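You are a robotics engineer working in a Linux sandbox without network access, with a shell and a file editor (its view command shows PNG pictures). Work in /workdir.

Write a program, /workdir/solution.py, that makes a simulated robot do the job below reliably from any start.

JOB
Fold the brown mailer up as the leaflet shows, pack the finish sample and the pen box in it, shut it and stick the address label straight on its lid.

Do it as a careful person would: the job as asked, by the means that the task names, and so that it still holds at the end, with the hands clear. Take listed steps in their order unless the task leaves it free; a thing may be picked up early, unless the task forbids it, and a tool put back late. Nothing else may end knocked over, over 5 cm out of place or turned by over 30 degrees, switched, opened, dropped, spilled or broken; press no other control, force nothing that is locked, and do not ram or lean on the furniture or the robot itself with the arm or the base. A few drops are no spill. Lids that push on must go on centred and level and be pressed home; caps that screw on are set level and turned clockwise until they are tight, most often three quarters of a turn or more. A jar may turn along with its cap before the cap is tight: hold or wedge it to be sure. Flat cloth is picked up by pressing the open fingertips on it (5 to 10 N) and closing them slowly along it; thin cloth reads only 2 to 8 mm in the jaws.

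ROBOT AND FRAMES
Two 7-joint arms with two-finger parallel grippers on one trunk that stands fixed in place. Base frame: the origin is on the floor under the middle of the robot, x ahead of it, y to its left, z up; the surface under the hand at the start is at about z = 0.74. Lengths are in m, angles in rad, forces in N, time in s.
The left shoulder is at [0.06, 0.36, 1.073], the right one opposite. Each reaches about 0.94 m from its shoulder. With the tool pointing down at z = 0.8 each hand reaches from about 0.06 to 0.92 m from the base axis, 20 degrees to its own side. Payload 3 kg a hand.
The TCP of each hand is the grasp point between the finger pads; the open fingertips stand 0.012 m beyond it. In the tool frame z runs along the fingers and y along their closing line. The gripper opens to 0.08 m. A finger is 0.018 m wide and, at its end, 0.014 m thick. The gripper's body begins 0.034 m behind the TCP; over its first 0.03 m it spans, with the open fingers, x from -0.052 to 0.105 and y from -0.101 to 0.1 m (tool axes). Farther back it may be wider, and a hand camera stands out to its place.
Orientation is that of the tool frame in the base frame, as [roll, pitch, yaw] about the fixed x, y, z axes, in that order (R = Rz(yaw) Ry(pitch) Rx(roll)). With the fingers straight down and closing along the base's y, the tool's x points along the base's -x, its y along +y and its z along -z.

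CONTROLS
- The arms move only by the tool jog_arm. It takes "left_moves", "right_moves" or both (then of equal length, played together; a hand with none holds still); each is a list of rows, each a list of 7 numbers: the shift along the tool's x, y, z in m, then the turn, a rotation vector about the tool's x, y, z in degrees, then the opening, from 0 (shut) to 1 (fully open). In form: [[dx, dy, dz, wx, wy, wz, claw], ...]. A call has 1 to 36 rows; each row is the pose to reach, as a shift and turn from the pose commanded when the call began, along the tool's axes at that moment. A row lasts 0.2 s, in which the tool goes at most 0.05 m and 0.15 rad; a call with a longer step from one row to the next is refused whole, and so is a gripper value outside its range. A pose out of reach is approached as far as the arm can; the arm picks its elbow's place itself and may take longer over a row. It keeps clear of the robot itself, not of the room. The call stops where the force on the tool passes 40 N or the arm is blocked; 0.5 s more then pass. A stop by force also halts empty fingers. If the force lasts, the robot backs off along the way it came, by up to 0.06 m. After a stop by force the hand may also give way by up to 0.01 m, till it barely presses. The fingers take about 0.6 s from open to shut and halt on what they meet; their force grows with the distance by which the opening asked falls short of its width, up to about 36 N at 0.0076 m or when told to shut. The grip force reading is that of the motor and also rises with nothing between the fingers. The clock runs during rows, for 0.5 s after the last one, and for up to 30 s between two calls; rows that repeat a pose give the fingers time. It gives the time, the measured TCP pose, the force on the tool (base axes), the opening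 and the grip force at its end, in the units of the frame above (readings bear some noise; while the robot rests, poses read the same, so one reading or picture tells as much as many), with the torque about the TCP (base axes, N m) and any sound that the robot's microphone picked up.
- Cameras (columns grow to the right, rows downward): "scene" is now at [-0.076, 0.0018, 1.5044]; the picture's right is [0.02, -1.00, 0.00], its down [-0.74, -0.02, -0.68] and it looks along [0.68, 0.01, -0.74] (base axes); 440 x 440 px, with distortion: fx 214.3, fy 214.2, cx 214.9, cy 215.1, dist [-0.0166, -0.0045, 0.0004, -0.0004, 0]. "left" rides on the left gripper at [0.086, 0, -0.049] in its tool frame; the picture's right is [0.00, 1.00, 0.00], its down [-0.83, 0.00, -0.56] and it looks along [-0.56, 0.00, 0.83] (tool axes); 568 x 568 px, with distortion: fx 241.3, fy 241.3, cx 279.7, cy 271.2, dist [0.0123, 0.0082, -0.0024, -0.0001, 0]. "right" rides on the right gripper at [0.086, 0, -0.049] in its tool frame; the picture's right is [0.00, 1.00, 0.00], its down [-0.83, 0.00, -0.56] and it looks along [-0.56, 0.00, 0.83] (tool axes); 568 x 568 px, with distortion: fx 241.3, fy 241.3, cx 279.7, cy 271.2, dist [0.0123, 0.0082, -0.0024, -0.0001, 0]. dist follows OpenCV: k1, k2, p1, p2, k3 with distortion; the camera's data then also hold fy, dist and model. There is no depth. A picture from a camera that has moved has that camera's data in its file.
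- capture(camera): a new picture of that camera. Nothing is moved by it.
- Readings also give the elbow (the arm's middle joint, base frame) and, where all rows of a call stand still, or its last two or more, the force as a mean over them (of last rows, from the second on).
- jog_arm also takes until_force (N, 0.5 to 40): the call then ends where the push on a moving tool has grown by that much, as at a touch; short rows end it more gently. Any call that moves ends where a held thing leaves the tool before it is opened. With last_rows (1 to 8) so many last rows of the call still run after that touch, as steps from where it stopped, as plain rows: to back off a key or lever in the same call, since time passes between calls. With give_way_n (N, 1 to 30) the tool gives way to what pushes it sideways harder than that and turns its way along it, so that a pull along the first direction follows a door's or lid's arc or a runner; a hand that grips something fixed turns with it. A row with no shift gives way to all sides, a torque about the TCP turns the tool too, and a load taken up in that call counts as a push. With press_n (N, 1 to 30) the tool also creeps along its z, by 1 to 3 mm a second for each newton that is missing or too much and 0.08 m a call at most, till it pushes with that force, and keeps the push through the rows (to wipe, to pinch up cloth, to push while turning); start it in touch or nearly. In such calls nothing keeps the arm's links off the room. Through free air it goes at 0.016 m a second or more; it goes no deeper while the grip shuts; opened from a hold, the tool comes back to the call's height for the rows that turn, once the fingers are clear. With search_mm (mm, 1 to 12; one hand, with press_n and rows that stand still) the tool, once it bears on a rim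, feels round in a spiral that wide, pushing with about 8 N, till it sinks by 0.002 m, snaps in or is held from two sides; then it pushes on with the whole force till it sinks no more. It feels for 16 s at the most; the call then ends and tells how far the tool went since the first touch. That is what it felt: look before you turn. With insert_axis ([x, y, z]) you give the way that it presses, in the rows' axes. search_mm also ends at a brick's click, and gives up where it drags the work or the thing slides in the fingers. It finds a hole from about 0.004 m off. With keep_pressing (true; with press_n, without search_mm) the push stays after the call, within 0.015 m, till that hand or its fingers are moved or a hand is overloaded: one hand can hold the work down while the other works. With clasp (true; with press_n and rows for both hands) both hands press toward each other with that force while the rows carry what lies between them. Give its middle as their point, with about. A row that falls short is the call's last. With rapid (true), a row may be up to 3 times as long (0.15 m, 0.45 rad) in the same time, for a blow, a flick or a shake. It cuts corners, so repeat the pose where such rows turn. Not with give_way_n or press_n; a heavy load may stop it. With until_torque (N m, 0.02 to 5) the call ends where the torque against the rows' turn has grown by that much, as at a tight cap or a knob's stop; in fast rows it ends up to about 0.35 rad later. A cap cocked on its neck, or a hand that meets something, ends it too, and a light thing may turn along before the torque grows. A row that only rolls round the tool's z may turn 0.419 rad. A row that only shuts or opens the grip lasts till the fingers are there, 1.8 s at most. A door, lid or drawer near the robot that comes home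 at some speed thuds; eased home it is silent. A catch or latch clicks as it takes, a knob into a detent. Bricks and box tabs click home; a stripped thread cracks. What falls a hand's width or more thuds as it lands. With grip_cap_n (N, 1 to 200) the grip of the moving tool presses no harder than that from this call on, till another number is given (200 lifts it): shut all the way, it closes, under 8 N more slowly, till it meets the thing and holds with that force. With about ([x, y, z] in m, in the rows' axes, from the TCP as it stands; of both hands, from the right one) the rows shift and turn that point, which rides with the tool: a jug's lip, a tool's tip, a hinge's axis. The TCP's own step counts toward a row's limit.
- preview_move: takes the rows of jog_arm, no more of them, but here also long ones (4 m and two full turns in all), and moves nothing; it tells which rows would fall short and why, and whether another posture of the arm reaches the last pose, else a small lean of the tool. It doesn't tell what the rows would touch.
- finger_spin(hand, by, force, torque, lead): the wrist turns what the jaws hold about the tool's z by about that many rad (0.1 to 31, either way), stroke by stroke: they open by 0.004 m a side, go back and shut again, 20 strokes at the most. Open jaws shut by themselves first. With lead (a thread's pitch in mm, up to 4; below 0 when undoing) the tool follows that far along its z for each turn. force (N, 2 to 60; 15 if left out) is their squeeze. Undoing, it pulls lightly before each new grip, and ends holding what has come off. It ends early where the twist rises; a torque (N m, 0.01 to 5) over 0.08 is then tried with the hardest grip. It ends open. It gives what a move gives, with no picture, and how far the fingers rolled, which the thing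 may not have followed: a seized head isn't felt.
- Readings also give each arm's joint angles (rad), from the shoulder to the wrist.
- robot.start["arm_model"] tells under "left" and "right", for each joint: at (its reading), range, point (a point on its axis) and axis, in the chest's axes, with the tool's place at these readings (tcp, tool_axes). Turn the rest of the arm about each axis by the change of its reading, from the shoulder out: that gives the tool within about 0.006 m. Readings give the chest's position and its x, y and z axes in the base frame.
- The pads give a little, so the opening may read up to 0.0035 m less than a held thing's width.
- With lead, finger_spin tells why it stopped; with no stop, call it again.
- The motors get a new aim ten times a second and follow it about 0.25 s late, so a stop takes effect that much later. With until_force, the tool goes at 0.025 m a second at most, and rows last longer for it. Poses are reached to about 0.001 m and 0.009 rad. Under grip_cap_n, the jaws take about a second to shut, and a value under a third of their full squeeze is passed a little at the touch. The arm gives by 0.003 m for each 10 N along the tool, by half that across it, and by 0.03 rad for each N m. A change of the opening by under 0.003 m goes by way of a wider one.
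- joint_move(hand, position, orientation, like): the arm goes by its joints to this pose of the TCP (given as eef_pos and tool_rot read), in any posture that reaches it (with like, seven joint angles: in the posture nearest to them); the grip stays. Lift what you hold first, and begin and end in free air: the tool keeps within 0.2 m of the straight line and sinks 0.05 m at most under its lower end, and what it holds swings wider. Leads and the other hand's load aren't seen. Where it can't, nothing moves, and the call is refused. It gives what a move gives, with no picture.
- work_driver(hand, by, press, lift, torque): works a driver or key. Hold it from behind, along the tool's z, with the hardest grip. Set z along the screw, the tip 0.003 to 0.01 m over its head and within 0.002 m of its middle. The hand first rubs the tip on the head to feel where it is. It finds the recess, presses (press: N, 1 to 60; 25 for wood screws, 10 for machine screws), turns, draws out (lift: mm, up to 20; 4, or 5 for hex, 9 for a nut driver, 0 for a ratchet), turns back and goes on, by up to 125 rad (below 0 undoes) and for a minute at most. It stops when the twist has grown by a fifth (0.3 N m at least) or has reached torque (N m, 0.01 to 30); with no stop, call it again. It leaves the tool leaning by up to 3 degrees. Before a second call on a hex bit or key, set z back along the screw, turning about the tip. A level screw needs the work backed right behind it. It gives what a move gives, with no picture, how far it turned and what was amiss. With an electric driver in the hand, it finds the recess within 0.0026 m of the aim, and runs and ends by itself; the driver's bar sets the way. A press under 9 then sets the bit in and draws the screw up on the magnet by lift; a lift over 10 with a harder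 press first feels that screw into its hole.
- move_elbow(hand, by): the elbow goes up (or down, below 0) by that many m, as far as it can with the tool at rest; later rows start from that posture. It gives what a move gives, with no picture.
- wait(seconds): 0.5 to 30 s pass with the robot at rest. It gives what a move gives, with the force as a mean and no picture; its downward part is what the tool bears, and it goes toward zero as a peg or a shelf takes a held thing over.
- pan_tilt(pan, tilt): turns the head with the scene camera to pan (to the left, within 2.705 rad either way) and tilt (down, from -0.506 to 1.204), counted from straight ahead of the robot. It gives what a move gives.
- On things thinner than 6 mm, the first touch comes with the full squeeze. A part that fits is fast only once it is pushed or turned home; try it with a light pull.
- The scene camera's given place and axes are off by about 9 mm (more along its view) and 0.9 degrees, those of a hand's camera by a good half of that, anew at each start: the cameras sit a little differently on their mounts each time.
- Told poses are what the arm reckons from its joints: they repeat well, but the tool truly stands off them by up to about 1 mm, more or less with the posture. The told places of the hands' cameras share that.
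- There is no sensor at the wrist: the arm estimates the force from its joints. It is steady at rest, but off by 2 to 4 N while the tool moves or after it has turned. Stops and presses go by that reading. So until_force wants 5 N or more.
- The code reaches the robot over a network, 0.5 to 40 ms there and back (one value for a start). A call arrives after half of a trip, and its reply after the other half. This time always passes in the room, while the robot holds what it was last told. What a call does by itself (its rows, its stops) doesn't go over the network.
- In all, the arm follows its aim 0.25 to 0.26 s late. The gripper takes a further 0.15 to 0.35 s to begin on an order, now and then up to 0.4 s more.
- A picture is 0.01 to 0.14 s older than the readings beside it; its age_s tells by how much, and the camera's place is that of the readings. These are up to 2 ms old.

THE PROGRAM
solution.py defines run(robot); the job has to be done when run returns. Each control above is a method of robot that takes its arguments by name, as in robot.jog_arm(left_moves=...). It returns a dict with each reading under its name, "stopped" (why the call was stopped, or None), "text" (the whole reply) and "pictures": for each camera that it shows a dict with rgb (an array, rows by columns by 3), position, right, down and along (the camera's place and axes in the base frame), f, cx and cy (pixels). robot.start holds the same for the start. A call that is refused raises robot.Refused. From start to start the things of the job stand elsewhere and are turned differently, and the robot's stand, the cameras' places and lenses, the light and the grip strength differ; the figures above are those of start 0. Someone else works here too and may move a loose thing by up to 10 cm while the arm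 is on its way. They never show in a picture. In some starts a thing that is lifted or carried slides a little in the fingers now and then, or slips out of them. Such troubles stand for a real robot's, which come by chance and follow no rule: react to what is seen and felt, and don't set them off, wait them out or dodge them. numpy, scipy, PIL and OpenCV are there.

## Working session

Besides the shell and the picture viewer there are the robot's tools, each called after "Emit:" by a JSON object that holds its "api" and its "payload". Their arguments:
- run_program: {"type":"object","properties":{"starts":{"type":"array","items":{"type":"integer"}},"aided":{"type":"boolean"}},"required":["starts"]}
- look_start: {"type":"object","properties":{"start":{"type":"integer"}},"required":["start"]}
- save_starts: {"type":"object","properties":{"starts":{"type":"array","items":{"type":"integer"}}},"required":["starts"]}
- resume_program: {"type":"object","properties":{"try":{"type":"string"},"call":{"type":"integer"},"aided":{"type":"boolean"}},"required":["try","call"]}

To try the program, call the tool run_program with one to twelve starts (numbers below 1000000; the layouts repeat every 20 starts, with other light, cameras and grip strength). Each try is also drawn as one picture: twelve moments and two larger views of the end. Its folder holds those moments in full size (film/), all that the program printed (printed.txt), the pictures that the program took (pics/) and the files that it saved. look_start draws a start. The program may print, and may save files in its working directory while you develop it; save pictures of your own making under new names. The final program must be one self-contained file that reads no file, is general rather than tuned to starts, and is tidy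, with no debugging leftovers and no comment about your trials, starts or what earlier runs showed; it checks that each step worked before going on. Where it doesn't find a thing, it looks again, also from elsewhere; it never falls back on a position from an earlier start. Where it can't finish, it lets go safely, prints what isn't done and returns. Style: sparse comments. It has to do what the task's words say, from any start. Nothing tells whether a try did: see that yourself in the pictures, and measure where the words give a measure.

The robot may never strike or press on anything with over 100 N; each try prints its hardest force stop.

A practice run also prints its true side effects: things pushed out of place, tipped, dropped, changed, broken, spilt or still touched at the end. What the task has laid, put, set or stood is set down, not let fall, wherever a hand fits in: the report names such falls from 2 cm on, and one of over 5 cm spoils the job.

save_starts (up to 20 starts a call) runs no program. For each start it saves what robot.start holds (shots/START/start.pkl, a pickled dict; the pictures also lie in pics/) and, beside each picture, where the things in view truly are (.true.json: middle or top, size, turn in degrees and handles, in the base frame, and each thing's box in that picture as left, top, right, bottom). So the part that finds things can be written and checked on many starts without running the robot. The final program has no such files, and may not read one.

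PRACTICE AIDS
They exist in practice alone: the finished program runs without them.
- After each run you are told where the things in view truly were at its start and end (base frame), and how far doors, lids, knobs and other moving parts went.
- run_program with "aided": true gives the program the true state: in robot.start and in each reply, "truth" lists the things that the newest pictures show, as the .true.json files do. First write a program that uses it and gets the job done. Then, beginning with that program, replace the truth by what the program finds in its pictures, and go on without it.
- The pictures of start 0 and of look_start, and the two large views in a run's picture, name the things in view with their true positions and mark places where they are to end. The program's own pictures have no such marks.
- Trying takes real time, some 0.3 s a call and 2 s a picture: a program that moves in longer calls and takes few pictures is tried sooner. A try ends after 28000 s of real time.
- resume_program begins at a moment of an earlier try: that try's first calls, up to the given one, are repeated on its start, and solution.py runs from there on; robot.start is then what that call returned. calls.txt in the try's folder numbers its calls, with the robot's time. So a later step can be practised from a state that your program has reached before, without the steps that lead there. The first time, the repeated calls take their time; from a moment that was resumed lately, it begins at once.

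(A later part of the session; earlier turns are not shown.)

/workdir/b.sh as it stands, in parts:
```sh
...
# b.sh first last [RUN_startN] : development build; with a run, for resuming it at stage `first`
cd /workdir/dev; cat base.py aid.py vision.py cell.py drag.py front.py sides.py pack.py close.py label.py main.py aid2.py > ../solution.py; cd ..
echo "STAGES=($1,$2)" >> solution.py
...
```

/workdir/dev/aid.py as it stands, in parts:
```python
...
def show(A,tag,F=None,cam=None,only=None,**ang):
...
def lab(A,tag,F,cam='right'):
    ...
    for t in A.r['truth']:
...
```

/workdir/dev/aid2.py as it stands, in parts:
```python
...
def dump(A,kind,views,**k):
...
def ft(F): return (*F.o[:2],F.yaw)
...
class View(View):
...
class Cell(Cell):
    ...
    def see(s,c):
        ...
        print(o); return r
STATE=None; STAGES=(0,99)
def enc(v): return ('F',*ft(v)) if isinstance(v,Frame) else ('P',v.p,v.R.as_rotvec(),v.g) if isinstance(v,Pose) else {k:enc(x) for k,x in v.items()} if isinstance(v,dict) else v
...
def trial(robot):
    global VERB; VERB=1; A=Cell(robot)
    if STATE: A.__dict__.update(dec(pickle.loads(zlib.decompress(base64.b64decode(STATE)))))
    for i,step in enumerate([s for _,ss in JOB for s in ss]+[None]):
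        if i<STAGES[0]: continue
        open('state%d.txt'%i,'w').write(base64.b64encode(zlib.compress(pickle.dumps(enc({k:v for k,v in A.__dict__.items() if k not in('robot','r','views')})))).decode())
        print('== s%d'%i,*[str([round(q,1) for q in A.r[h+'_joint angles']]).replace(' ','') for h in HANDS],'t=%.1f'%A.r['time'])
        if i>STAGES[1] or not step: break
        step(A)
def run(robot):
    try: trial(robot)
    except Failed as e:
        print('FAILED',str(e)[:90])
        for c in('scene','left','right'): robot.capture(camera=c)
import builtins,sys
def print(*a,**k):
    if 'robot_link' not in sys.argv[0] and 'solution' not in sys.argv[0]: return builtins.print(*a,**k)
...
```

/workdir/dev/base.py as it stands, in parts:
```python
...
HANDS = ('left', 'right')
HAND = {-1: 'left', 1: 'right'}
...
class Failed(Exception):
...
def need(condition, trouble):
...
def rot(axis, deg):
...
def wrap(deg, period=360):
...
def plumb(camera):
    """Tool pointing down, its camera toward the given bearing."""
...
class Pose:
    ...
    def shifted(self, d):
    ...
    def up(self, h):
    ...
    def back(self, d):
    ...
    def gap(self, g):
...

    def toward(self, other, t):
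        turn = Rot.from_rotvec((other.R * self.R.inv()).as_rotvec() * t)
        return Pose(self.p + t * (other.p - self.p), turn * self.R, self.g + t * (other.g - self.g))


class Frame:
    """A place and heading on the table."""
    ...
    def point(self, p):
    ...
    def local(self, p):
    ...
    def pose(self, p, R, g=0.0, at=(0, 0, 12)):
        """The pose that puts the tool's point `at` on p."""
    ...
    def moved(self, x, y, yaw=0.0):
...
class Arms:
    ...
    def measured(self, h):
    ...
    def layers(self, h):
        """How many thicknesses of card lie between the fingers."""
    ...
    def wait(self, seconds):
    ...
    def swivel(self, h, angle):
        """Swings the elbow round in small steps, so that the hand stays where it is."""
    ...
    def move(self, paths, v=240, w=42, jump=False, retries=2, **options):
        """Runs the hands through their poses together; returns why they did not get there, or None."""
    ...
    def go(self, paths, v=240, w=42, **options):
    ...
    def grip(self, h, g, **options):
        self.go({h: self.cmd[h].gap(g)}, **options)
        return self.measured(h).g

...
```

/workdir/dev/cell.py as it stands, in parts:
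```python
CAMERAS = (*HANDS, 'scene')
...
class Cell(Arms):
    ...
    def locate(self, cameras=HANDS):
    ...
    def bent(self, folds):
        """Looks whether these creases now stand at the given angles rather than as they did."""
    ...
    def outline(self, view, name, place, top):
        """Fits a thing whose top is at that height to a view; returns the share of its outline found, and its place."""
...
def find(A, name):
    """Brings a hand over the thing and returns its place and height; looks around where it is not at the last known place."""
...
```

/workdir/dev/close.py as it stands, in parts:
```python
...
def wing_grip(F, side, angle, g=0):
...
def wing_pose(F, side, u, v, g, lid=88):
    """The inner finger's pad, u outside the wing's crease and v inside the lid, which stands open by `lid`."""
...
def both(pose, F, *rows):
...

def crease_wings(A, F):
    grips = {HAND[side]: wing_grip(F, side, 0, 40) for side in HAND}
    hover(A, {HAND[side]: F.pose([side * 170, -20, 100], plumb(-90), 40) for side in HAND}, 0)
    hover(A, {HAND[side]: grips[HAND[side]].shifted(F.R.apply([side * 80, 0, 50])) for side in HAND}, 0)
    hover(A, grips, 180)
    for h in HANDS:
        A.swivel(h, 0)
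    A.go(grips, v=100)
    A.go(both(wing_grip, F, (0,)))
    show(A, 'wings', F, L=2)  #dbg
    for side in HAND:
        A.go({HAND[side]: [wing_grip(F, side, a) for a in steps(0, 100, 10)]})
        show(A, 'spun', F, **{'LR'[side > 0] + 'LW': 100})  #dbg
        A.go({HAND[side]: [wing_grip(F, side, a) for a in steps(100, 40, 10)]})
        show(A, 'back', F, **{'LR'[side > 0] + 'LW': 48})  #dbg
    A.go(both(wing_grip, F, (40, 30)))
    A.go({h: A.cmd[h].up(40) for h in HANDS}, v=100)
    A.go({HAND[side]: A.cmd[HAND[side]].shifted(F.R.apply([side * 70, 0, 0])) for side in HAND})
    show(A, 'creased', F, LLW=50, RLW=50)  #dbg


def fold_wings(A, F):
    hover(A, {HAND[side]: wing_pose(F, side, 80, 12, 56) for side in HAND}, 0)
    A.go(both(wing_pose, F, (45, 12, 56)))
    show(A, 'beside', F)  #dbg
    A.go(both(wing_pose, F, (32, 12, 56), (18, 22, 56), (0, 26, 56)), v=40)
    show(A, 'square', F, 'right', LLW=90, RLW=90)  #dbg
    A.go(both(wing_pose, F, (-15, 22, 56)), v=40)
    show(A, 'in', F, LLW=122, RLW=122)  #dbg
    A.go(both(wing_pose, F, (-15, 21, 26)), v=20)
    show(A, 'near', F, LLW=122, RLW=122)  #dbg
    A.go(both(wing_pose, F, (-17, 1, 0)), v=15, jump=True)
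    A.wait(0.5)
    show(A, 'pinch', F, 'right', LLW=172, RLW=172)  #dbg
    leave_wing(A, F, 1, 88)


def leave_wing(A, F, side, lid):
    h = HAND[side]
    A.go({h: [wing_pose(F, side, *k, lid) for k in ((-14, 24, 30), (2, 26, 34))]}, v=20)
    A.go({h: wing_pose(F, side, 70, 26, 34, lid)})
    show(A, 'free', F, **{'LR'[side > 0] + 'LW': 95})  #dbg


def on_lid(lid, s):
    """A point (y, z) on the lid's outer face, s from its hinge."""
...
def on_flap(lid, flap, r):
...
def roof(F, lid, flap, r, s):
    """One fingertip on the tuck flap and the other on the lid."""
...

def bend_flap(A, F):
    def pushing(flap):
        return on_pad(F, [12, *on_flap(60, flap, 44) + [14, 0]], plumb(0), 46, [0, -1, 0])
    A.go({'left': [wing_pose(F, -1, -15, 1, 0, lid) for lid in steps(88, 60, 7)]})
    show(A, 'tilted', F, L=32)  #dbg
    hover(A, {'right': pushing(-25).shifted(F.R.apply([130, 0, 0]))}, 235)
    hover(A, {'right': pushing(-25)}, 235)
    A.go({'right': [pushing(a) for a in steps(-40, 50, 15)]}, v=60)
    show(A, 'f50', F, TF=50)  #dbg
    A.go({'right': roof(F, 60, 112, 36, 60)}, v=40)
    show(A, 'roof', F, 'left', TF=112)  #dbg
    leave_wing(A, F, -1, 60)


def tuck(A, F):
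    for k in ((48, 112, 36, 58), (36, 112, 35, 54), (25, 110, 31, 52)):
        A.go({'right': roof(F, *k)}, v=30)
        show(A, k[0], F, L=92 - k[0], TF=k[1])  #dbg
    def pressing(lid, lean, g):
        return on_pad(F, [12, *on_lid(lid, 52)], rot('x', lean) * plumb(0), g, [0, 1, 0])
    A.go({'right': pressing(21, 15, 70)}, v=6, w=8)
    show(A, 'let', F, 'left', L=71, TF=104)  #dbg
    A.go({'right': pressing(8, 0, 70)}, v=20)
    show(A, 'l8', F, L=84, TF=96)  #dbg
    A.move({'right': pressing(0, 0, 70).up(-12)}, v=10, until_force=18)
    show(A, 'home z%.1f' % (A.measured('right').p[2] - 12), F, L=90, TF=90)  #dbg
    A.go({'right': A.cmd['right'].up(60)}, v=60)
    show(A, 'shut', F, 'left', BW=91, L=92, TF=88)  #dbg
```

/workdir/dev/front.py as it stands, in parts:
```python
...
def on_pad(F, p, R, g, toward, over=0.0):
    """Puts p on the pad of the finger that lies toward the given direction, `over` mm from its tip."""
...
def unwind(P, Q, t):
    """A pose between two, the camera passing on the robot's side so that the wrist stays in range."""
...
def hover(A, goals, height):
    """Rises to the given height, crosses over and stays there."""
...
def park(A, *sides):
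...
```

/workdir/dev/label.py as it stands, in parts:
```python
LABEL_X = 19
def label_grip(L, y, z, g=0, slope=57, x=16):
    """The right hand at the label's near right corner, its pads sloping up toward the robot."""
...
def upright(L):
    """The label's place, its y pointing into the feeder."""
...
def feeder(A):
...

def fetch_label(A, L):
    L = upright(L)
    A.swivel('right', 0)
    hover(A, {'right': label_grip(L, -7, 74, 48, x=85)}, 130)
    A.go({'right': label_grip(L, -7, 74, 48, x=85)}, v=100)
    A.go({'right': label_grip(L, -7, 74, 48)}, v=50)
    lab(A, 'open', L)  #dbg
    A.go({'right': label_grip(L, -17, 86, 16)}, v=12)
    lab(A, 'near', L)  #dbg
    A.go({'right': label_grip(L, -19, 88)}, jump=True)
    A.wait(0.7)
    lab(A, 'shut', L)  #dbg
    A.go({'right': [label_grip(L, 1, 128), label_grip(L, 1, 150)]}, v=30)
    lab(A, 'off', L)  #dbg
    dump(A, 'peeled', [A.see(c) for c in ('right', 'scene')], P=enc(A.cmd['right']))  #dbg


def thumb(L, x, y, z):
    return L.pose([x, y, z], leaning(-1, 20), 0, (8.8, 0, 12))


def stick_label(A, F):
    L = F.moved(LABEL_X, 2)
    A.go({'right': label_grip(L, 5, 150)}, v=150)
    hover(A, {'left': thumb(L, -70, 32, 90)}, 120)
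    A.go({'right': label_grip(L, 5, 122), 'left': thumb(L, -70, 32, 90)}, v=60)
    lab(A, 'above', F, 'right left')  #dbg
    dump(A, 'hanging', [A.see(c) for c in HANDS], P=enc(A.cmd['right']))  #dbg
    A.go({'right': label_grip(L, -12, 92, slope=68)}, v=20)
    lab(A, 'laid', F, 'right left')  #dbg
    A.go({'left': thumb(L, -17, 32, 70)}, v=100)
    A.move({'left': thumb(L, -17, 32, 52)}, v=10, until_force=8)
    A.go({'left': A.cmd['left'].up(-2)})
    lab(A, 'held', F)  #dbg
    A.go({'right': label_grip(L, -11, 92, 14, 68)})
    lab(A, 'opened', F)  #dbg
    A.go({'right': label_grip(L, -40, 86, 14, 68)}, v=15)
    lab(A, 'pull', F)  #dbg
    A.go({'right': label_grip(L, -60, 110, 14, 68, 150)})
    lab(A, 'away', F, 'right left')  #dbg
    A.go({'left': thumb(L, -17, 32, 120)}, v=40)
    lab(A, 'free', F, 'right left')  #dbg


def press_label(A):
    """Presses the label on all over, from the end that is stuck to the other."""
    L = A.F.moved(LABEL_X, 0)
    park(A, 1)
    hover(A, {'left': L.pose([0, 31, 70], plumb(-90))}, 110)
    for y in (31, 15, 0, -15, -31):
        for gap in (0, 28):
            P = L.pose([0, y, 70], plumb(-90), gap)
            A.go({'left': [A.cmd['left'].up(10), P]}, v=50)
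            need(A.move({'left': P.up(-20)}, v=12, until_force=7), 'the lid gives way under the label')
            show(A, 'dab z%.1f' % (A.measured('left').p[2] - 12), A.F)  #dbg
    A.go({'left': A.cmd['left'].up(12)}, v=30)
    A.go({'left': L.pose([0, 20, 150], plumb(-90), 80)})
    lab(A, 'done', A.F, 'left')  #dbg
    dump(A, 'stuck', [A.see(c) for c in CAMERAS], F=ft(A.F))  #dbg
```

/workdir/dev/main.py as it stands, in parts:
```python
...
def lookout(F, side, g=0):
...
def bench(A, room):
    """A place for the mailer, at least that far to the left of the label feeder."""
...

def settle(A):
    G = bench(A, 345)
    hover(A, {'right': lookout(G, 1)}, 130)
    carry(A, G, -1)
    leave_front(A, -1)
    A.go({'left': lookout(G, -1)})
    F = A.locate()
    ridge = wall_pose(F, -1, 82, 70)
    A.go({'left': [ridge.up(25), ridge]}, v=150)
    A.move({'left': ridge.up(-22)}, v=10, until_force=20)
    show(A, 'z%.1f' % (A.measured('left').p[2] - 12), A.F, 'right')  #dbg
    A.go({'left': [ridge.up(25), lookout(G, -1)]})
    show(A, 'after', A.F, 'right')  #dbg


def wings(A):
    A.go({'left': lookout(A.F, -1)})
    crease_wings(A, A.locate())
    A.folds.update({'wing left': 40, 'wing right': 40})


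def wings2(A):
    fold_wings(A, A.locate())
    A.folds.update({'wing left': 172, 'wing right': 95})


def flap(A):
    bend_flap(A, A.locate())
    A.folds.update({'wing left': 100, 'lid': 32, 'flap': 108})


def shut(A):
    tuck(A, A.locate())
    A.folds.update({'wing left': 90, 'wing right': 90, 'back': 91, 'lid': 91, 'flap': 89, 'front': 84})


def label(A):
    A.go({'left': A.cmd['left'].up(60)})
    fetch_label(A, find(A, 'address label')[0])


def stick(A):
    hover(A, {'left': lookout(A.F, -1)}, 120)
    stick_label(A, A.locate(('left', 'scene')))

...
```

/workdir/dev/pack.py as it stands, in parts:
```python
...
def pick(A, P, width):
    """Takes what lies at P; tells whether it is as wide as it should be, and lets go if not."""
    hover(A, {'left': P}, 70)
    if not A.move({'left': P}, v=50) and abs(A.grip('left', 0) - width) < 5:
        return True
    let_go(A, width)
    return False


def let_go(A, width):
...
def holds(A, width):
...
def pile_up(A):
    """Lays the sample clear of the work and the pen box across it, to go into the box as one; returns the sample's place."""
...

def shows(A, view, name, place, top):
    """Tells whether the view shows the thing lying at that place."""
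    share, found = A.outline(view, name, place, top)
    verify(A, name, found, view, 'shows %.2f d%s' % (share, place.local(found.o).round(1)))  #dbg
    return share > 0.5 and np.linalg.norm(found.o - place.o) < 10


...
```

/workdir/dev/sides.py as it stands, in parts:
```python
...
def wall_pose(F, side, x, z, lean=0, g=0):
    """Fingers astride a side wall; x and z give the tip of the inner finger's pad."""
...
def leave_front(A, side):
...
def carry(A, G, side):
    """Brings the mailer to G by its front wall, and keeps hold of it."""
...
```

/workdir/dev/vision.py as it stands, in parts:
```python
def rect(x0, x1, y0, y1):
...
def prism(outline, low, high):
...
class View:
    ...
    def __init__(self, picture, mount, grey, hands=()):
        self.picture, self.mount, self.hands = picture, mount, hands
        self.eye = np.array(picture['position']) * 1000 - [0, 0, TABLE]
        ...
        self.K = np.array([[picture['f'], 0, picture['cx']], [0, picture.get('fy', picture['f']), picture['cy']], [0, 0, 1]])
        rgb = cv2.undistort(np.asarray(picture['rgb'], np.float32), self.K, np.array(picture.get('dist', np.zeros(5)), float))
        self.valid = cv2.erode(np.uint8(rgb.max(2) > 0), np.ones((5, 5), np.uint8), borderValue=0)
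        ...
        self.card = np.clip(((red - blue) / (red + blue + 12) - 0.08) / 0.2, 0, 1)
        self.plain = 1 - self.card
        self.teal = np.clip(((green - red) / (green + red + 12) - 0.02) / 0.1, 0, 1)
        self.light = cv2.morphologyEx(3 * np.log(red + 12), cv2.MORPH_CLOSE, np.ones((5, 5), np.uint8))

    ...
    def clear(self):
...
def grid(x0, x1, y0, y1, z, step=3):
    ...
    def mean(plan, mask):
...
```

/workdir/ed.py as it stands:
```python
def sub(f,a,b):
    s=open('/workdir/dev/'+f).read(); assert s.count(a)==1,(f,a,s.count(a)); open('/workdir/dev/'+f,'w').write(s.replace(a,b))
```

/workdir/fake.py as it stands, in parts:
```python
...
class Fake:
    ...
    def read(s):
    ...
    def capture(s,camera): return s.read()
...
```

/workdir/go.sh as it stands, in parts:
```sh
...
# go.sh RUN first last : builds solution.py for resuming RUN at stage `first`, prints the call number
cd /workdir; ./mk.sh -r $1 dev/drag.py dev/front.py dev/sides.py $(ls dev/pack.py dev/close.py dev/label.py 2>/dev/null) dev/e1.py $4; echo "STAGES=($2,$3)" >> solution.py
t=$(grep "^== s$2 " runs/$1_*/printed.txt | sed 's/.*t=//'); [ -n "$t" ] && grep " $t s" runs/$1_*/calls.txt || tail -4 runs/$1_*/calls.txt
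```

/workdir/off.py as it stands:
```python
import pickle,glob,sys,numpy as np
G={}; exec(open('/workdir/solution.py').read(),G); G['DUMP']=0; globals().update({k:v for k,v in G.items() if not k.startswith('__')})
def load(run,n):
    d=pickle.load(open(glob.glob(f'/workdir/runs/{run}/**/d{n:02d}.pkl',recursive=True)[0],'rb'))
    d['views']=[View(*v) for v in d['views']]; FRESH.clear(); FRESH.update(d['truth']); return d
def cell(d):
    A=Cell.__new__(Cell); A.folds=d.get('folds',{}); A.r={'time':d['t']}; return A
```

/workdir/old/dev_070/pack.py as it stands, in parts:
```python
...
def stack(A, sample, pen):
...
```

```bash
cd /workdir; python - <<'E'
from ed import sub
s=open('dev/pack.py').read()
s=s[:s.index('def shows(')]+'''def piled(view, S, top):
    """Tells whether the view shows the sample at S, with the pen box hiding its far end."""
    near, far = (np.nan_to_num(view.at(view.teal, S.point(grid(x, x + 12, -15, 15, 0) + [0, 0, top]))).mean() for x in (12, -28))
    print('piled %.2f %.2f' % (near, far))  #dbg
    return near > 0.5 and far < 0.3


def slide(A):
    """How far the carried pile has slid toward the camera; infinite if a part of it is gone."""
    P, view = A.cmd['left'], A.see('left')
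    S, top = Frame(*P.p[:2], P.R.as_euler('xyz', degrees=True)[2]).moved(-15, 0), P.p[2] - 2
    dump(A, 'load', [view], P=enc(P))  #dbg
    if not (holds(A, 53) and piled(view, S, top)):
        return np.inf
    view.hands.append(S.point(prism(rect(-60, -7, -56, 56), top, top + 17)))
    share, found = A.outline(view, 'finish sample', S, top)
    print('slide %.2f %.1f' % (share, S.local(found.o)[0]))  #dbg
    return S.local(found.o)[0] if share > 0.5 else np.inf


def lower_pile(A):
    """Carries the pile to the box and lowers it into it; tells whether it got there."""
    def at(x, y, z):
        return A.F.pose([x, y - 11, z + 19], plumb(-90))

    A.move({'left': A.cmd['left'].up(20)}, v=60)
    A.move({'left': [unwind(A.cmd['left'], at(-230, 50, 8), t) for t in (0.5, 1)]}, v=150)
    if abs(slide(A)) > 7:
        return False
    A.move({'left': at(-190, -15, 62)}, v=100)
    for _ in range(3):
        F = A.locate(CAMERAS)
        A.move({'left': at(0, -15, 62)}, v=150)
        if A.locate().near(F, 6, 3):
            break
    show(A, 'above', F)  #dbg
    y = slide(A)
    if abs(y) > 9:
        return False
    return not (A.move({'left': [at(0, y - 4, z) for z in (60, 25)] + [at(0, y, 10)]}, v=60) or A.move({'left': at(0, y, 0)}, v=20))


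def pack(A):
    """Puts the sample into the box by its near end, the pen box riding on it."""
    for _ in range(4):
        start = pile_up(A).pose([15, 0, 7], plumb(0))
        if not pick(A, start.gap(80), 53):
            continue
        if not lower_pile(A) and holds(A, 53):
            hover(A, {'left': start}, A.cmd['left'].p[2] + 60)
            A.move({'left': start.up(25)}, v=100)
            A.move({'left': start}, v=18, until_force=8)
        let_go(A, 51)
        hover(A, {'left': A.F.pose([0, -11, 89], plumb(-90), 70)}, 101)
        F = A.locate()
        show(A, 'packed', F)  #dbg
        if piled(A.views[0], F.moved(0, 4, -90), 20):
            return
        A.places.update({'finish sample': None, 'pen box': None})
    raise Failed('the finish sample and the pen box did not get into the mailer')
'''
open('dev/pack.py','w').write(s)
sub('base.py','''    def toward(self, other, t):
        return Frame(''','''    def near(self, other, distance, turn):
        return np.linalg.norm(self.o - other.o) < distance and abs(wrap(self.yaw - other.yaw)) < turn

    def toward(self, other, t):
        return Frame(''')
sub('vision.py',"        self.plain = 1 - self.card\n","")

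s=open('dev/close.py').read()
a=s.index('def crease_wings'); b=s.index("    show(A, 'wings', F, L=2)")
s=s[:a]+'''def approach(A, poses, height):
    """Brings the hands over poses(F) and looks again from there, until they find the mailer where it was."""
    for _ in range(3):
        F = A.F
        hover(A, poses(F), height)
        if A.locate().near(F, 8, 4):
            break
    return A.F


def take_wings(A):
    def grips(F):
        return {HAND[side]: wing_grip(F, side, 0, 40) for side in HAND}

    F = A.F
    hover(A, {HAND[side]: F.pose([side * 170, -20, 100], plumb(-90), 40) for side in HAND}, 0)
    hover(A, {HAND[side]: grips(F)[HAND[side]].shifted(F.R.apply([side * 80, 0, 50])) for side in HAND}, 0)
    for _ in range(3):
        F = approach(A, grips, 180)
        for h in HANDS:
            A.swivel(h, 0)
        A.go({h: P.up(45) for h, P in grips(F).items()})
        if not A.move(grips(F), v=100):
            A.go(both(wing_grip, F, (0,)))
            if all(A.layers(h) == 1 for h in HANDS):
                return F
        A.go({h: A.cmd[h].gap(40) for h in HANDS})
    raise Failed("the lid's wings could not be gripped")


def crease_wings(A):
    A.go({'left': lookout(A.F, -1)})
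    if not A.locate().near(bench(A, 345), 30, 10):
        settle(A)
    F = take_wings(A)
'''+s[b:]
a=s.index("\n\n\ndef fold_wings"); b=s.index("def leave_wing")
s=s[:a]+'''
    A.folds.update({'wing left': 40, 'wing right': 40})


def fold_wings(A):
    """Pinches both wings flat against the lid, so that they stay turned in; the left hand keeps its hold."""
    for _ in range(3):
        F = approach(A, lambda F: {HAND[side]: wing_pose(F, side, 80, 12, 56) for side in HAND}, 0)
        A.go(both(wing_pose, F, (45, 12, 56)))
        show(A, 'beside', F)  #dbg
        A.go(both(wing_pose, F, (32, 12, 56), (18, 22, 56), (0, 26, 56), (-15, 22, 56)), v=40)
        show(A, 'in', F, LLW=122, RLW=122)  #dbg
        A.go(both(wing_pose, F, (-15, 21, 26)), v=20)
        A.go(both(wing_pose, F, (-17, 1, 0)), v=15, jump=True)
        A.wait(0.5)
        show(A, 'pinch', F, LLW=172, RLW=172)  #dbg
        folded = all(A.layers(h) == 2 for h in HANDS)
        leave_wing(A, F, 1, 88)
        if folded:
            A.folds.update({'wing left': 172, 'wing right': 95})
            return
        leave_wing(A, F, -1, 88)
    raise Failed("the lid's wings could not be folded in")


'''+s[b:]
open('dev/close.py','w').write(s)
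sub('close.py','''def bend_flap(A, F):
    def pushing(flap):
        return on_pad(F, [12, *on_flap(60, flap, 44) + [14, 0]], plumb(0), 46, [0, -1, 0])
''','''def bend_flap(A):
    def pushing(flap):
        return on_pad(F, [12, *on_flap(60, flap, 44) + [14, 0]], plumb(0), 46, [0, -1, 0])

    F = A.locate()
''')
sub('close.py',"    leave_wing(A, F, -1, 60)\n","    leave_wing(A, F, -1, 60)\n    need(A.bent({'wing left': 100, 'lid': 32, 'flap': 108}), 'the tuck flap could not be bent')\n")
s=open('dev/close.py').read()
s=s[:s.index('def tuck(')]+'''def tuck(A):
    """Steers the tuck flap in behind the front wall and presses the lid home."""
    def pressing(lid, lean):
        return on_pad(F, [12, *on_lid(lid, 52)], rot('x', lean) * plumb(0), 70, [0, 1, 0])

    F = A.F
    for k in ((48, 112, 36, 58), (36, 112, 35, 54), (25, 110, 31, 52)):
        A.go({'right': roof(F, *k)}, v=30)
        show(A, k[0], F, L=92 - k[0], TF=k[1])  #dbg
    A.go({'right': pressing(21, 15)}, v=6, w=8)
    show(A, 'let', F, L=71, TF=104)  #dbg
    A.go({'right': pressing(8, 0)}, v=20)
    show(A, 'l8', F, L=84, TF=96)  #dbg
    A.move({'right': pressing(0, 0).up(-12)}, v=10, until_force=18)
    show(A, 'home z%.1f' % (A.measured('right').p[2] - 12), F, L=90, TF=90)  #dbg
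    A.go({'right': A.cmd['right'].up(60)}, v=60)
    need(A.bent({'wing left': 90, 'wing right': 90, 'back': 91, 'lid': 91, 'flap': 89, 'front': 84}), 'the lid does not stay shut')
    show(A, 'shut', F, BW=91, L=92, TF=88)  #dbg
'''
open('dev/close.py','w').write(s)

s=open('dev/label.py').read()
a=s.index('def fetch_label'); b=s.index('def thumb')
s=s[:a]+'''def peel_label(A):
    """Gets a finger under the label's free end, pinches it and draws it off the feeder."""
    park(A, -1)
    for _ in range(3):
        L = upright(find(A, 'address label')[0])
        A.swivel('right', 0)
        hover(A, {'right': label_grip(L, -7, 74, 48, x=85)}, 130)
        A.go({'right': label_grip(L, -7, 74, 48, x=85)}, v=100)
        if A.outline(A.see('right'), 'address label', L, 75)[1].near(L, 8, 8):
            A.go({'right': label_grip(L, -7, 74, 48)}, v=50)
            A.go({'right': label_grip(L, -17, 86, 16)}, v=12)
            A.go({'right': label_grip(L, -19, 88)}, jump=True)
            A.wait(0.7)
            A.go({'right': [label_grip(L, 1, 128), label_grip(L, 1, 150)]}, v=30)
            lab(A, 'off', L)  #dbg
            if A.outline(A.see('right'), 'address label', L, 75)[0] < 0.5:
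                return
    raise Failed('the label did not come off its feeder')


'''+s[b:]
open('dev/label.py','w').write(s)
E
ls runs/079_start21/pics/3[34]*.png; python mont.py 2>&1 | tail -1; cat mont.py
```

```text
runs/079_start21/pics/331_left.png
runs/079_start21/pics/334_right.png
runs/079_start21/pics/340_right.png
runs/079_start21/pics/342_right.png
runs/079_start21/pics/345_right.png
runs/079_start21/pics/347_right.png
runs/079_start21/pics/348_right.png
runs/079_start21/pics/349_scene.png
IndexError: list index out of range
import sys,glob
from PIL import Image,ImageDraw
def mont(f,cols=3,size=568,out='pics/a.png'):
    rows=(len(f)+cols-1)//cols
    W=Image.new('RGB',(size*cols,size*rows))
    for i,x in enumerate(f):
        im=Image.open(x)
        if 'scene' not in x and '/pics/' in x: im=im.rotate(180)
        im=im.resize((size,size),Image.LANCZOS); ImageDraw.Draw(im).text((4,4),x.split('/')[-1],fill=(255,255,0))
        W.paste(im,((i%cols)*size,(i//cols)*size))
    W.save(out)
if __name__=='__main__':
    f=sorted(glob.glob(f'runs/{sys.argv[1]}*/pics/*.png')); f=[x for x in f if '/000_' not in x]
    print(len(f))
    if len(sys.argv)>2: f=eval('f[%s]'%sys.argv[2])
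    mont(f,int(sys.argv[3]) if len(sys.argv)>3 else 3,int(sys.argv[4]) if len(sys.argv)>4 else 568, sys.argv[5] if len(sys.argv)>5 else 'pics/a.png')
```

```bash
cd /workdir; python - <<'E'
from ed import sub
sub('label.py',"""        if A.outline(A.see('right'), 'address label', L, 75)[1].near(L, 8, 8):
""","""        if on_feeder(A, L):
""")
sub('label.py',"if A.outline(A.see('right'), 'address label', L, 75)[0] < 0.5:","if not on_feeder(A, L):")
sub('label.py',"def peel_label(A):","""def on_feeder(A, L):
    view = A.see('right')
    label, housing = (np.nanmedian(view.at(view.light, L.point(grid(-21, 22, y, y + 12, 75)))) for y in (20, 50))
    print('feeder %.2f' % (label - housing)); dump(A, 'feeder', [view], L=ft(L))  #dbg
    return label - housing > 1


def peel_label(A):""")
sub('label.py',"""def stick_label(A, F):
    L = F.moved(LABEL_X, 2)
    A.go({'right': label_grip(L, 5, 150)}, v=150)
""","""def stick_label(A):
    \"\"\"Lays the label's far end on the lid, holds it there and draws the sticky finger out from under the rest.\"\"\"
    hover(A, {'left': lookout(A.F, -1)}, 120)
    A.go({'left': lookout(A.F, -1)})
    for _ in range(3):
        F = A.F
        A.go({'right': label_grip(F.moved(LABEL_X, 0), 5, 150)}, v=150)
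        if A.locate(CAMERAS).near(F, 8, 4):
            break
    F, L = A.F, A.F.moved(LABEL_X, 0)
""")
s=open('dev/label.py').read()
import re
s=re.sub(r"    dump\(A, 'hanging'.*\n","",s)
for t in('held','opened','away','free'): s=re.sub(r"    lab\(A, '%s'.*\n"%t,"",s)
s=s.replace("F, 'right left')","F)")
s=s[:s.index("    lab(A, 'done'")]+'''    lab(A, 'done', A.F, 'left')  #dbg
    F = A.locate(('left', 'scene'))
    share, found = A.outline(A.views[0], 'address label', F.moved(LABEL_X, 2), 61)
    print('label %.2f' % share, F.local(found.o).round(1), '%.1f' % (found.yaw - F.yaw))  #dbg
    need(share > 0.6 and found.near(F.moved(LABEL_X, 2), 15, 5), 'the label does not lie straight on the lid')
    park(A, -1)
'''
open('dev/label.py','w').write(s)

s=open('dev/main.py').read()
s=s[:s.index('def settle(')]+'''def settle(A):
    """Leaves the box where both hands reach it well."""
    G = bench(A, 345)
    hover(A, {'right': lookout(G, 1)}, 130)
    carry(A, G, -1)
    leave_front(A, -1)
    A.go({'left': lookout(G, -1)})
    return A.locate()


def press_ridge(A):
    """The wall that latched first stands a little proud; a fingertip pushes it level."""
    ridge = wall_pose(settle(A), -1, 82, 70)
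    A.go({'left': [ridge.up(25), ridge]}, v=150)
    A.move({'left': ridge.up(-22)}, v=10, until_force=22)
    A.go({'left': [ridge.up(25), lookout(A.F, -1)]})
    show(A, 'level', A.F, LWT=90)  #dbg


JOB = (('finding the things', (survey, prepare)),
       ('folding the mailer', (align, fold_front, fold_back, to_bench, left_ears, left_wall, right_wall, press_ridge)),
       ('packing it', (pack,)),
       ('shutting it', (crease_wings, fold_wings, bend_flap, tuck)),
       ('labelling it', (peel_label, stick_label, press_label)))


def withdraw(A):
    """Sets down what a hand carries, opens the fingers and takes both hands clear."""
    for h in HANDS:
        if A.cmd[h].g == 0 and (A.layers(h) == 4 or 0.15 < A.measured(h).g < 1):
            A.move({h: A.cmd[h].up(min(0, 18 - A.cmd[h].p[2]))}, v=20, until_force=6)
        P = A.cmd[h].gap(A.measured(h).g + 16)
        A.move({h: P}, grip_cap_n=200)
        A.move({h: [P.back(60), P.back(60).up(60)]}, v=80)


def run(robot):
    A = Cell(robot)
    for done, (_, stages) in enumerate(JOB):
        try:
            for stage in stages:
                stage(A)
        except (Failed, robot.Refused) as trouble:
            print('Not done: %s (%s).' % (', '.join(name for name, _ in JOB[done:]), trouble))
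            withdraw(A)
            return
    print('Done: the mailer is folded, packed, shut and labelled.')
'''
open('dev/main.py','w').write(s)
sub('aid2.py',"""        print('FAILED',str(e)[:90])
        for c in('scene','left','right'): robot.capture(camera=c)
""","""        print('FAILED',str(e)[:90])
        for c in('scene','left','right'): robot.capture(camera=c)
        withdraw(CUR[0])
""")
sub('aid2.py',"A=Cell(robot)\n","A=Cell(robot); CUR.append(A)\n")
sub('aid2.py',"STATE=None;","CUR=[]; STATE=None;")
E
./b.sh 0 99; cat fake.py | head -80; cat mock.py; nproc
```

```text
"""offline kinematic check: python fake.py EDGE label_x label_y label_yaw [-s a b] [-q] [-v] [-d tags]"""
import sys
from kin import *
G={}; exec(open('solution.py').read(),G); Pose=G['Pose']; HANDS=G['HANDS']; Frame=G['Frame']
class MF:
    def __init__(s,F,z=0): s.R=F.R; s.o=F.o/1000+[0,0,.74+z/1000]; s.yaw=F.yaw
class Fake:
    class Refused(Exception): pass
    def __init__(s,q=None):
        s.q={h:(ARM[h].at.copy() if q is None else np.array(q[h])) for h in HANDS}; s.P={}; s.t=0; s.rows=[]; s.ang={}; s.extra={}; s.shots=[]; s.F=None
        for h in HANDS:
            t,R,_,_=ARM[h].fk(s.q[h]); s.P[h]=Pose(t,Rot.from_matrix(R),0.08)
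        s.start={**S,**s.read()}
    def read(s):
        r={'stopped':None,'time':s.t,'text':'','pictures':{c:None for c in('left','right','scene')}}
        for h in HANDS: r.update({h+'_eef_pos':s.P[h].p,h+'_tool_rot':s.P[h].R.as_euler('xyz'),h+'_finger_gap':max(s.P[h].g,0.003),h+'_ft_force':[0,0,0],h+'_joint angles':s.q[h]})
        return r
    def jog_arm(s,**k):
        M={h:k[h+'_moves'] for h in HANDS if h+'_moves' in k}; P0=dict(s.P)
        for i in range(len(next(iter(M.values())))):
            err={}
            for h,m in M.items():
                r=m[i]; P=Pose(P0[h].p+P0[h].R.apply(r[:3]),P0[h].R*Rot.from_rotvec(r[3:6],degrees=True),r[6]*.08)
                s.q[h],err[h]=ARM[h].ik(P.p,P.R.as_matrix(),s.q[h]); s.P[h]=P
            s.rows.append((dict(s.P),dict(s.q),err)); s.t+=0.2
        s.t+=0.5; return s.read()
    def joint_move(s,hand,position,orientation,like=None):
        h=hand; R=Rot.from_euler('xyz',orientation); q0=s.q[h]; q,e=ARM[h].ik(np.array(position),R.as_matrix(),q0 if like is None else np.array(like),it=100)
        for t in np.linspace(0,1,8):
            s.q[h]=q0+t*(q-q0); p,Q,_,_=ARM[h].fk(s.q[h]); s.P[h]=Pose(p,Rot.from_matrix(Q),s.P[h].g); s.rows.append((dict(s.P,jm=1),dict(s.q),{h:e}))
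        s.t+=2; return s.read()
    def wait(s,seconds): s.t+=seconds; return s.read()
    def capture(s,camera): return s.read()
def chainof(n): return [] if n is None else [n]+chainof(PAN[n][0])
def show(A,tag,F=None,cam=None,**ang):
    s=A.robot; moved={n for n,a in ang.items() if a!=s.ang.get(n,0)}; s.ang.update(ang); W={}; lim={}
    if F is not None and s.F is not None and F is not s.F or 'Z' in moved: moved.add('B')
    s.F=F=F if F and F.o[1]>-150 else s.F or A.F
    for i,(P,q,err) in enumerate(s.rows):
        T=scene(MF(F,s.ang.get('Z',0)),s.ang,{h:P[h] for h in HANDS},q,s.extra)
        for (a,b),d in gaps(T,0.018).items():
            if b in PAN and ('-p' not in sys.argv or d>5) or b=='table' and (d>4 or 'tip' in a): continue
            if 'tip' in a and b in PAN and (d>-2.0 or b in moved or b=='B' or not any(s.ang.get(n,0) for n in chainof(b))): continue
            if b in PAN and i<len(s.rows)-1 and moved&set(chainof(b)): continue
            if '-a' not in sys.argv and (b[1:2]=='.' and d>(26 if a[2:] in ('j6','fore','l6') or b[2:] in ('j6','fore','l6') else 9.5) or b=='feeder' and d>(1.5 if STAGE==15 else 12)): continue
            if d<W.get((a,b),(99,))[0]: W[a,b]=(d,i)
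        for h in err:
            m=np.minimum(q[h]-ARM[h].rng[:,0],ARM[h].rng[:,1]-q[h]); j=m.argmin()
            if err[h]>1e-3: lim[h]='%s UNREACH j%d %.3f@%d'%(h,j+1,err[h],i)
            elif m[j]<0.08 and h not in lim: lim[h]='%s near j%d'%(h,j+1)
            if abs(q[h][5])<0.12 and 'jm' not in P: lim[h+'s']='%s SING'%h
    if W or lim or '-v' in sys.argv: print(f's{STAGE} {tag} n={len(s.rows)}',*lim.values(),*[f'{a}/{b}={d:.0f}@{i}' for (a,b),(d,i) in sorted(W.items(),key=lambda k:k[1])[:3]],*([str(s.q[h].round(1).tolist()).replace(' ','') for h in HANDS] if '-q' in sys.argv else []))
    if s.rows: s.shots.append((str(tag),T,F))
    s.rows=[]
G['show']=G['lab']=show; G['touch_down']=lambda A,h,d:34 if h=='right' else 23; G['fork']=lambda A,h:A.grip(h,0); G['need']=lambda *a:None
edge,lx,ly,lyaw=map(float,sys.argv[1:5]); R=Fake(); A=G['Cell'](R); A.edge=edge; A.F=Frame(edge+70,80,-90); L=Frame(lx,ly,lyaw)
A.places={'address label':L,'finish sample':Frame(590,450,180),'pen box':Frame(610,450,270)}
R.extra={'feeder':(*L.point([0,43,0])[:2]/1000,lyaw),'leaflet':(edge/1000+.525,0,-90)}
A.locate=lambda *a,**k:A.F; A.see=lambda c:None; G['inspect']=lambda A,v,n,p:(A.places[n],G['TOPS'][n][-1]); G['holds']=lambda *a:True
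exec(open('mock.py').read())
a,b=map(int,sys.argv[sys.argv.index('-s')+1:][:2]) if '-s' in sys.argv else (2,99)
for STAGE,step in enumerate([s for _,ss in G['JOB'] for s in ss]):
    if a<=STAGE<=b: step(A); show(A,'end')
print('total',round(R.t))
if '-d' in sys.argv:
    want=sys.argv[sys.argv.index('-d')+1].split(','); ims=[]
    for tag,T,F in R.shots:
        if tag in want:
            c=F.point([0,0,70])/1000+[0,0,.74]; im=np.vstack([draw(T,c,F.yaw-90,15,800,360),draw(T,c,F.yaw,10,800,360),draw(T,c,F.yaw-90,88,800,360)]); cv2.putText(im,tag,(3,14),0,0.5,(0,0,0)); ims.append(im)
    cv2.imwrite('pics/a.png',np.hstack(ims)[...,::-1])

import inspect as _i
A.bent=lambda f:A.folds.update(f) or True
A.pinch=lambda h:A.grip(h,0) and True
def _lay(h):
    n=_i.stack()[1].function
    return 2 if n=='fold_ear' else 4 if A.cmd[h].g>0 or A.cmd[h].p[2]>100 else 1
A.layers=_lay; G['dump']=lambda *a,**k:None
2
```

```bash
cd /workdir; cat >> mock.py <<'E'
G['Cell'].clicks=property(lambda s:1,lambda s,v:None)
G['piled']=lambda *a:True; G['slide']=lambda A:0; G['on_feeder']=lambda A,L:A.cmd['right'].g>0; A.views=[None]; A.outline=lambda v,n,p,t:(1,p)
def _lay(h):
    n=_i.stack()[1].function; m=_i.stack()[2].function
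    return 2 if n=='fold_ear' or m=='fold_wings' else 1 if m=='take_wings' else 4 if A.cmd[h].g>0 or A.cmd[h].p[2]>100 else 1
A.layers=_lay
E
python fake.py 245 600 -400 -100 -s 3 17; python fake.py 295 379 -281 -82 -s 3 17;  python fake.py 345 650 -400 -60 -s 3 17
cat > t10.py <<'E'
from off import *
import json,cv2
for run in('079_start21','079_start28'):
  ds=[pickle.load(open(g,'rb')) for g in sorted(glob.glob(f'runs/{run}/d*.pkl'))]
  d=[d for d in ds if d['kind']=='address label'][-1]; L=upright(Frame(*d['I'])); _,m,g,_=d['views'][0]
  for f in sorted(glob.glob(f'runs/{run}/pics/*_right.png'))[-14:-6]:
    p=json.load(open(f[:-3]+'json')); p['rgb']=cv2.imread(f)[...,::-1]; p={**d['views'][0][0],**p}
    view=View(p,m,g); print(f[-14:],L.local(view.eye).round(),[np.nanmedian(view.at(view.light, L.point(grid(-21, 22, y, y + 12, 75)))).round(1) for y in (-20,0,20,50,70)])
E
python t10.py 2>&1 | grep -v -i "warn\|nanmed" | sed 's/np.float32//g'
```

```text
s3 under n=61 r.fin+/table=-1@52
s7 behind n=34 r.body/leaflet=10@33
s7 in n=12 r.body/leaflet=17@0
s3 under n=61 r.fin+/table=-1@52
s7 free n=14 r.l6/feeder=10@11
s8 free n=9 r.l6/feeder=12@8
s8 carried n=5 r.l6/feeder=12@0
s3 under n=61 r.fin+/table=-1@52
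/340_right.png [ 52. -60. 156.] [(16.5), (16.2), (16.5), (13.7), (13.4)]
/342_right.png [ 52. -71. 168.] [(16.3), (16.4), (16.7), (13.7), (13.7)]
/345_right.png [ 52. -73. 170.] [(12.7), (16.1), (16.5), (13.4), (13.3)]
/347_right.png [ 52. -53. 233.] [(14.3), (11.7), (16.0), (13.2), (14.1)]
/348_right.png [ 52. -53. 233.] [(14.4), (11.6), (16.0), (13.2), (14.0)]
/356_right.png [-417.   76.  204.] [(nan), (nan), (nan), (nan), (nan)]
/359_right.png [-417.   76.  204.] [(nan), (nan), (nan), (nan), (nan)]
/361_right.png [-417.   76.  183.] [(nan), (nan), (nan), (nan), (nan)]
/341_right.png [ 52. -62. 156.] [(16.5), (16.5), (16.6), (13.7), (13.6)]
/343_right.png [ 53. -71. 168.] [(16.3), (16.5), (16.6), (14.2), (14.1)]
/346_right.png [ 53. -73. 171.] [(12.7), (16.4), (16.5), (14.1), (14.0)]
/348_right.png [ 52. -53. 233.] [(14.3), (11.9), (16.5), (13.6), (13.6)]
/349_right.png [ 52. -53. 233.] [(14.1), (11.8), (16.4), (13.6), (13.5)]
/357_right.png [-330.  161.  205.] [(nan), (nan), (nan), (nan), (nan)]
/360_right.png [-330.  161.  204.] [(nan), (nan), (nan), (nan), (nan)]
/362_right.png [-330.  160.  183.] [(nan), (nan), (nan), (nan), (nan)]Traceback (most recent call last):
  File "/workdir/fake.py", line 63, in <module>
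    if a<=STAGE<=b: step(A); show(A,'end')
                    ~~~~^^^
  File "<string>", line 1204, in pack
Failed: the finish sample and the pen box did not get into the mailer
Traceback (most recent call last):
  File "/workdir/fake.py", line 63, in <module>
    if a<=STAGE<=b: step(A); show(A,'end')
                    ~~~~^^^
  File "<string>", line 1204, in pack
Failed: the finish sample and the pen box did not get into the mailer
Traceback (most recent call last):
  File "/workdir/fake.py", line 63, in <module>
    if a<=STAGE<=b: step(A); show(A,'end')
                    ~~~~^^^
  File "<string>", line 1204, in pack
Failed: the finish sample and the pen box did not get into the mailer
```

```bash
cd /workdir; python - <<'E'
from ed import sub
sub('label.py',"""    label, housing = (np.nanmedian(view.at(view.light, L.point(grid(-21, 22, y, y + 12, 75)))) for y in (20, 50))
    print('feeder %.2f' % (label - housing)); dump(A, 'feeder', [view], L=ft(L))  #dbg
    return label - housing > 1
""","""    *label, housing = (np.nanmedian(view.at(view.light, L.point(grid(-21, 22, y, y + 12, 75)))) for y in (0, 20, 50))
    print('feeder', (label - housing).round(1)); dump(A, 'feeder', [view], L=ft(L))  #dbg
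    return min(label) - housing > 0.8
""")
sub('pack.py',"""    if not A.move({'left': P}, v=50) and abs(A.grip('left', 0) - width) < 5:
        return True
""","""    if not A.move({'left': P}, v=50):
        A.grip('left', 0)
        if holds(A, width):
            return True
""")
sub('base.py',"""        A.go({h: self.cmd[h].gap(g)}, **options)
        return self.measured(h).g
""".replace('A.go','self.go'),"""        self.go({h: self.cmd[h].gap(g)}, **options)
""")
E
sed -i 's/A.pinch=lambda h:A.grip(h,0) and True/A.pinch=lambda h:A.grip(h,0) or True/' mock.py; echo "G['fork']=lambda A,h:A.grip(h,0) or True" >> mock.py; grep -n "A.grip(" dev/{base,cell,drag,front,sides,pack,close,label,main}.py | grep -v "^[^ ]* *A.grip"; ./b.sh 0 99
python fake.py 245 600 -400 -100 -s 3 17; python fake.py 295 379 -281 -82 -s 3 17;  python fake.py 345 650 -400 -60 -s 3 17
```

```text
s3 under n=61 r.fin+/table=-1@52
s7 behind n=34 r.body/leaflet=10@33
s7 in n=12 r.body/leaflet=17@0
label 1.00 [19.  2.  0.] 0.0
total 430
s3 under n=61 r.fin+/table=-1@52
s7 free n=14 r.l6/feeder=10@11
s8 free n=9 r.l6/feeder=12@8
s8 carried n=5 r.l6/feeder=12@0
label 1.00 [19.  2.  0.] 0.0
total 426
s3 under n=61 r.fin+/table=-1@52
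s15 off n=88 right UNREACH j2 0.035@87
s16 above n=36 right UNREACH j2 0.282@35
s16 laid n=9 right UNREACH j2 0.306@8
s16 pull n=24 right UNREACH j2 0.325@23
s16 end n=12 right UNREACH j2 0.365@2
s17 dab z50.0 n=45 right UNREACH j3 0.192@17
label 1.00 [19.  2.  0.] 0.0
total 426
```

```bash
cd /workdir; cat > lay.py <<'E'
import json,glob,sys
EDGE={**dict.fromkeys((5,6,8,10,16),245),**dict.fromkeys((2,3,4,7,9,11,12,13,14,17),295),**dict.fromkeys((0,1,15,18,19),345)}
for i in range(20):
    T={}
    for f in glob.glob(f'shots/{i}/**/*.true.json',recursive=True):
        j=json.load(open(f)); T.update({t['name']:t for t in (j if isinstance(j,list) else j['things'])})
    t=T.get('address label')
    if t: print(i,EDGE[i],round(t['centre'][0]*1000),round(t['centre'][1]*1000),t['yaw'])
E
python lay.py | tee lay.txt | tr '\n' ';'
```

```text
0 345 674 -309 -107.0;1 345 598 -364 -58.0;2 295 422 -505 -90.0;3 295 437 -310 -84.0;4 295 594 -272 -68.0;5 245 371 -357 -89.0;6 245 568 -471 -55.0;7 295 609 -352 -118.0;8 245 455 -362 -57.0;9 295 404 -330 -65.0;10 245 471 -465 -63.0;11 295 379 -281 -82.0;12 295 547 -362 -56.0;13 295 538 -315 -120.0;14 295 475 -264 -70.0;15 345 499 -349 -97.0;16 245 426 -245 -100.0;17 295 458 -386 -75.0;18 345 467 -316 -78.0;19 345 599 -408 -67.0;
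```

```bash
cd /workdir; while read i e x y w; do echo "L$i $(python fake.py $e $x $y $w -s 15 17 2>&1| grep -v '^label\|^total' | tr '\n' ';')"; done < lay.txt | grep -v '^L[0-9]* $'
```

```text
L0 s16 above n=33 left near j4;
L1 s16 above n=34 left near j4;
L2 s16 above n=40 left near j4;s16 pull n=24 left SING;s16 end n=12 left SING;s17 dab z50.0 n=45 right near j4;
L3 s16 above n=34 left near j4;s16 pull n=24 left SING;s16 end n=12 left SING;s17 dab z50.0 n=45 right near j4;
L4 s16 above n=35 left near j4;s16 pull n=24 left SING;s16 end n=12 left SING;s17 dab z50.0 n=45 right near j4;
L5 s16 above n=36 left UNREACH j4 0.012@27;s16 end n=12 right near j4;s17 dab z50.0 n=45 right UNREACH j5 0.132@17 right SING;
L6 s16 above n=41 left UNREACH j4 0.012@32;s16 end n=12 right near j4;s17 dab z50.0 n=45 right UNREACH j5 0.131@17 right SING;
L7 s16 above n=37 left near j4;s16 pull n=24 left SING;s16 end n=12 left SING;s17 dab z50.0 n=45 right near j4;
L8 s16 above n=36 left UNREACH j4 0.012@27;s16 end n=12 right near j4;s17 dab z50.0 n=45 right UNREACH j5 0.132@17 right SING;
L9 s16 above n=35 left near j4;s16 pull n=24 left SING;s16 end n=12 left SING;s17 dab z50.0 n=45 right near j4;
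L10 s16 above n=40 left UNREACH j4 0.012@31;s16 end n=12 right near j4;s17 dab z50.0 n=45 right UNREACH j5 0.131@17 right SING;
L11 s16 above n=33 left near j4;s16 pull n=24 left SING;s16 end n=12 left SING;s17 dab z50.0 n=45 right near j4;
L12 s16 above n=37 left near j4;s16 pull n=24 left SING;s16 end n=12 left SING;s17 dab z50.0 n=45 right near j4;
L13 s16 above n=35 left near j4;s16 pull n=24 left SING;s16 end n=12 left SING;s17 dab z50.0 n=45 right near j4;
L14 s16 above n=33 left near j4;s16 pull n=24 left SING;s16 end n=12 left SING;s17 dab z50.0 n=45 right near j4;
L15 s16 above n=32 left near j4;
L16 s16 above n=32 left UNREACH j4 0.012@23;s16 end n=12 right near j4;s17 dab z50.0 n=45 right UNREACH j5 0.132@17 right SING;
L17 s16 above n=37 left near j4;s16 pull n=24 left SING;s16 end n=12 left SING;s17 dab z50.0 n=45 right near j4;
L18 s16 above n=31 left near j4;
L19 s16 above n=35 left near j4;
```

```bash
cd /workdir; echo "if '-s' in sys.argv and int(sys.argv[sys.argv.index('-s')+1])>=10: A.F=G['bench'](A,345)" >> mock.py; while read i e x y w; do echo "L$i $(python fake.py $e $x $y $w -s 15 17 2>&1| grep -v '^label\|^total' | tr '\n' ';')"; done < lay.txt | grep -v '^L[0-9]* $'
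```

```text
(no output)
```

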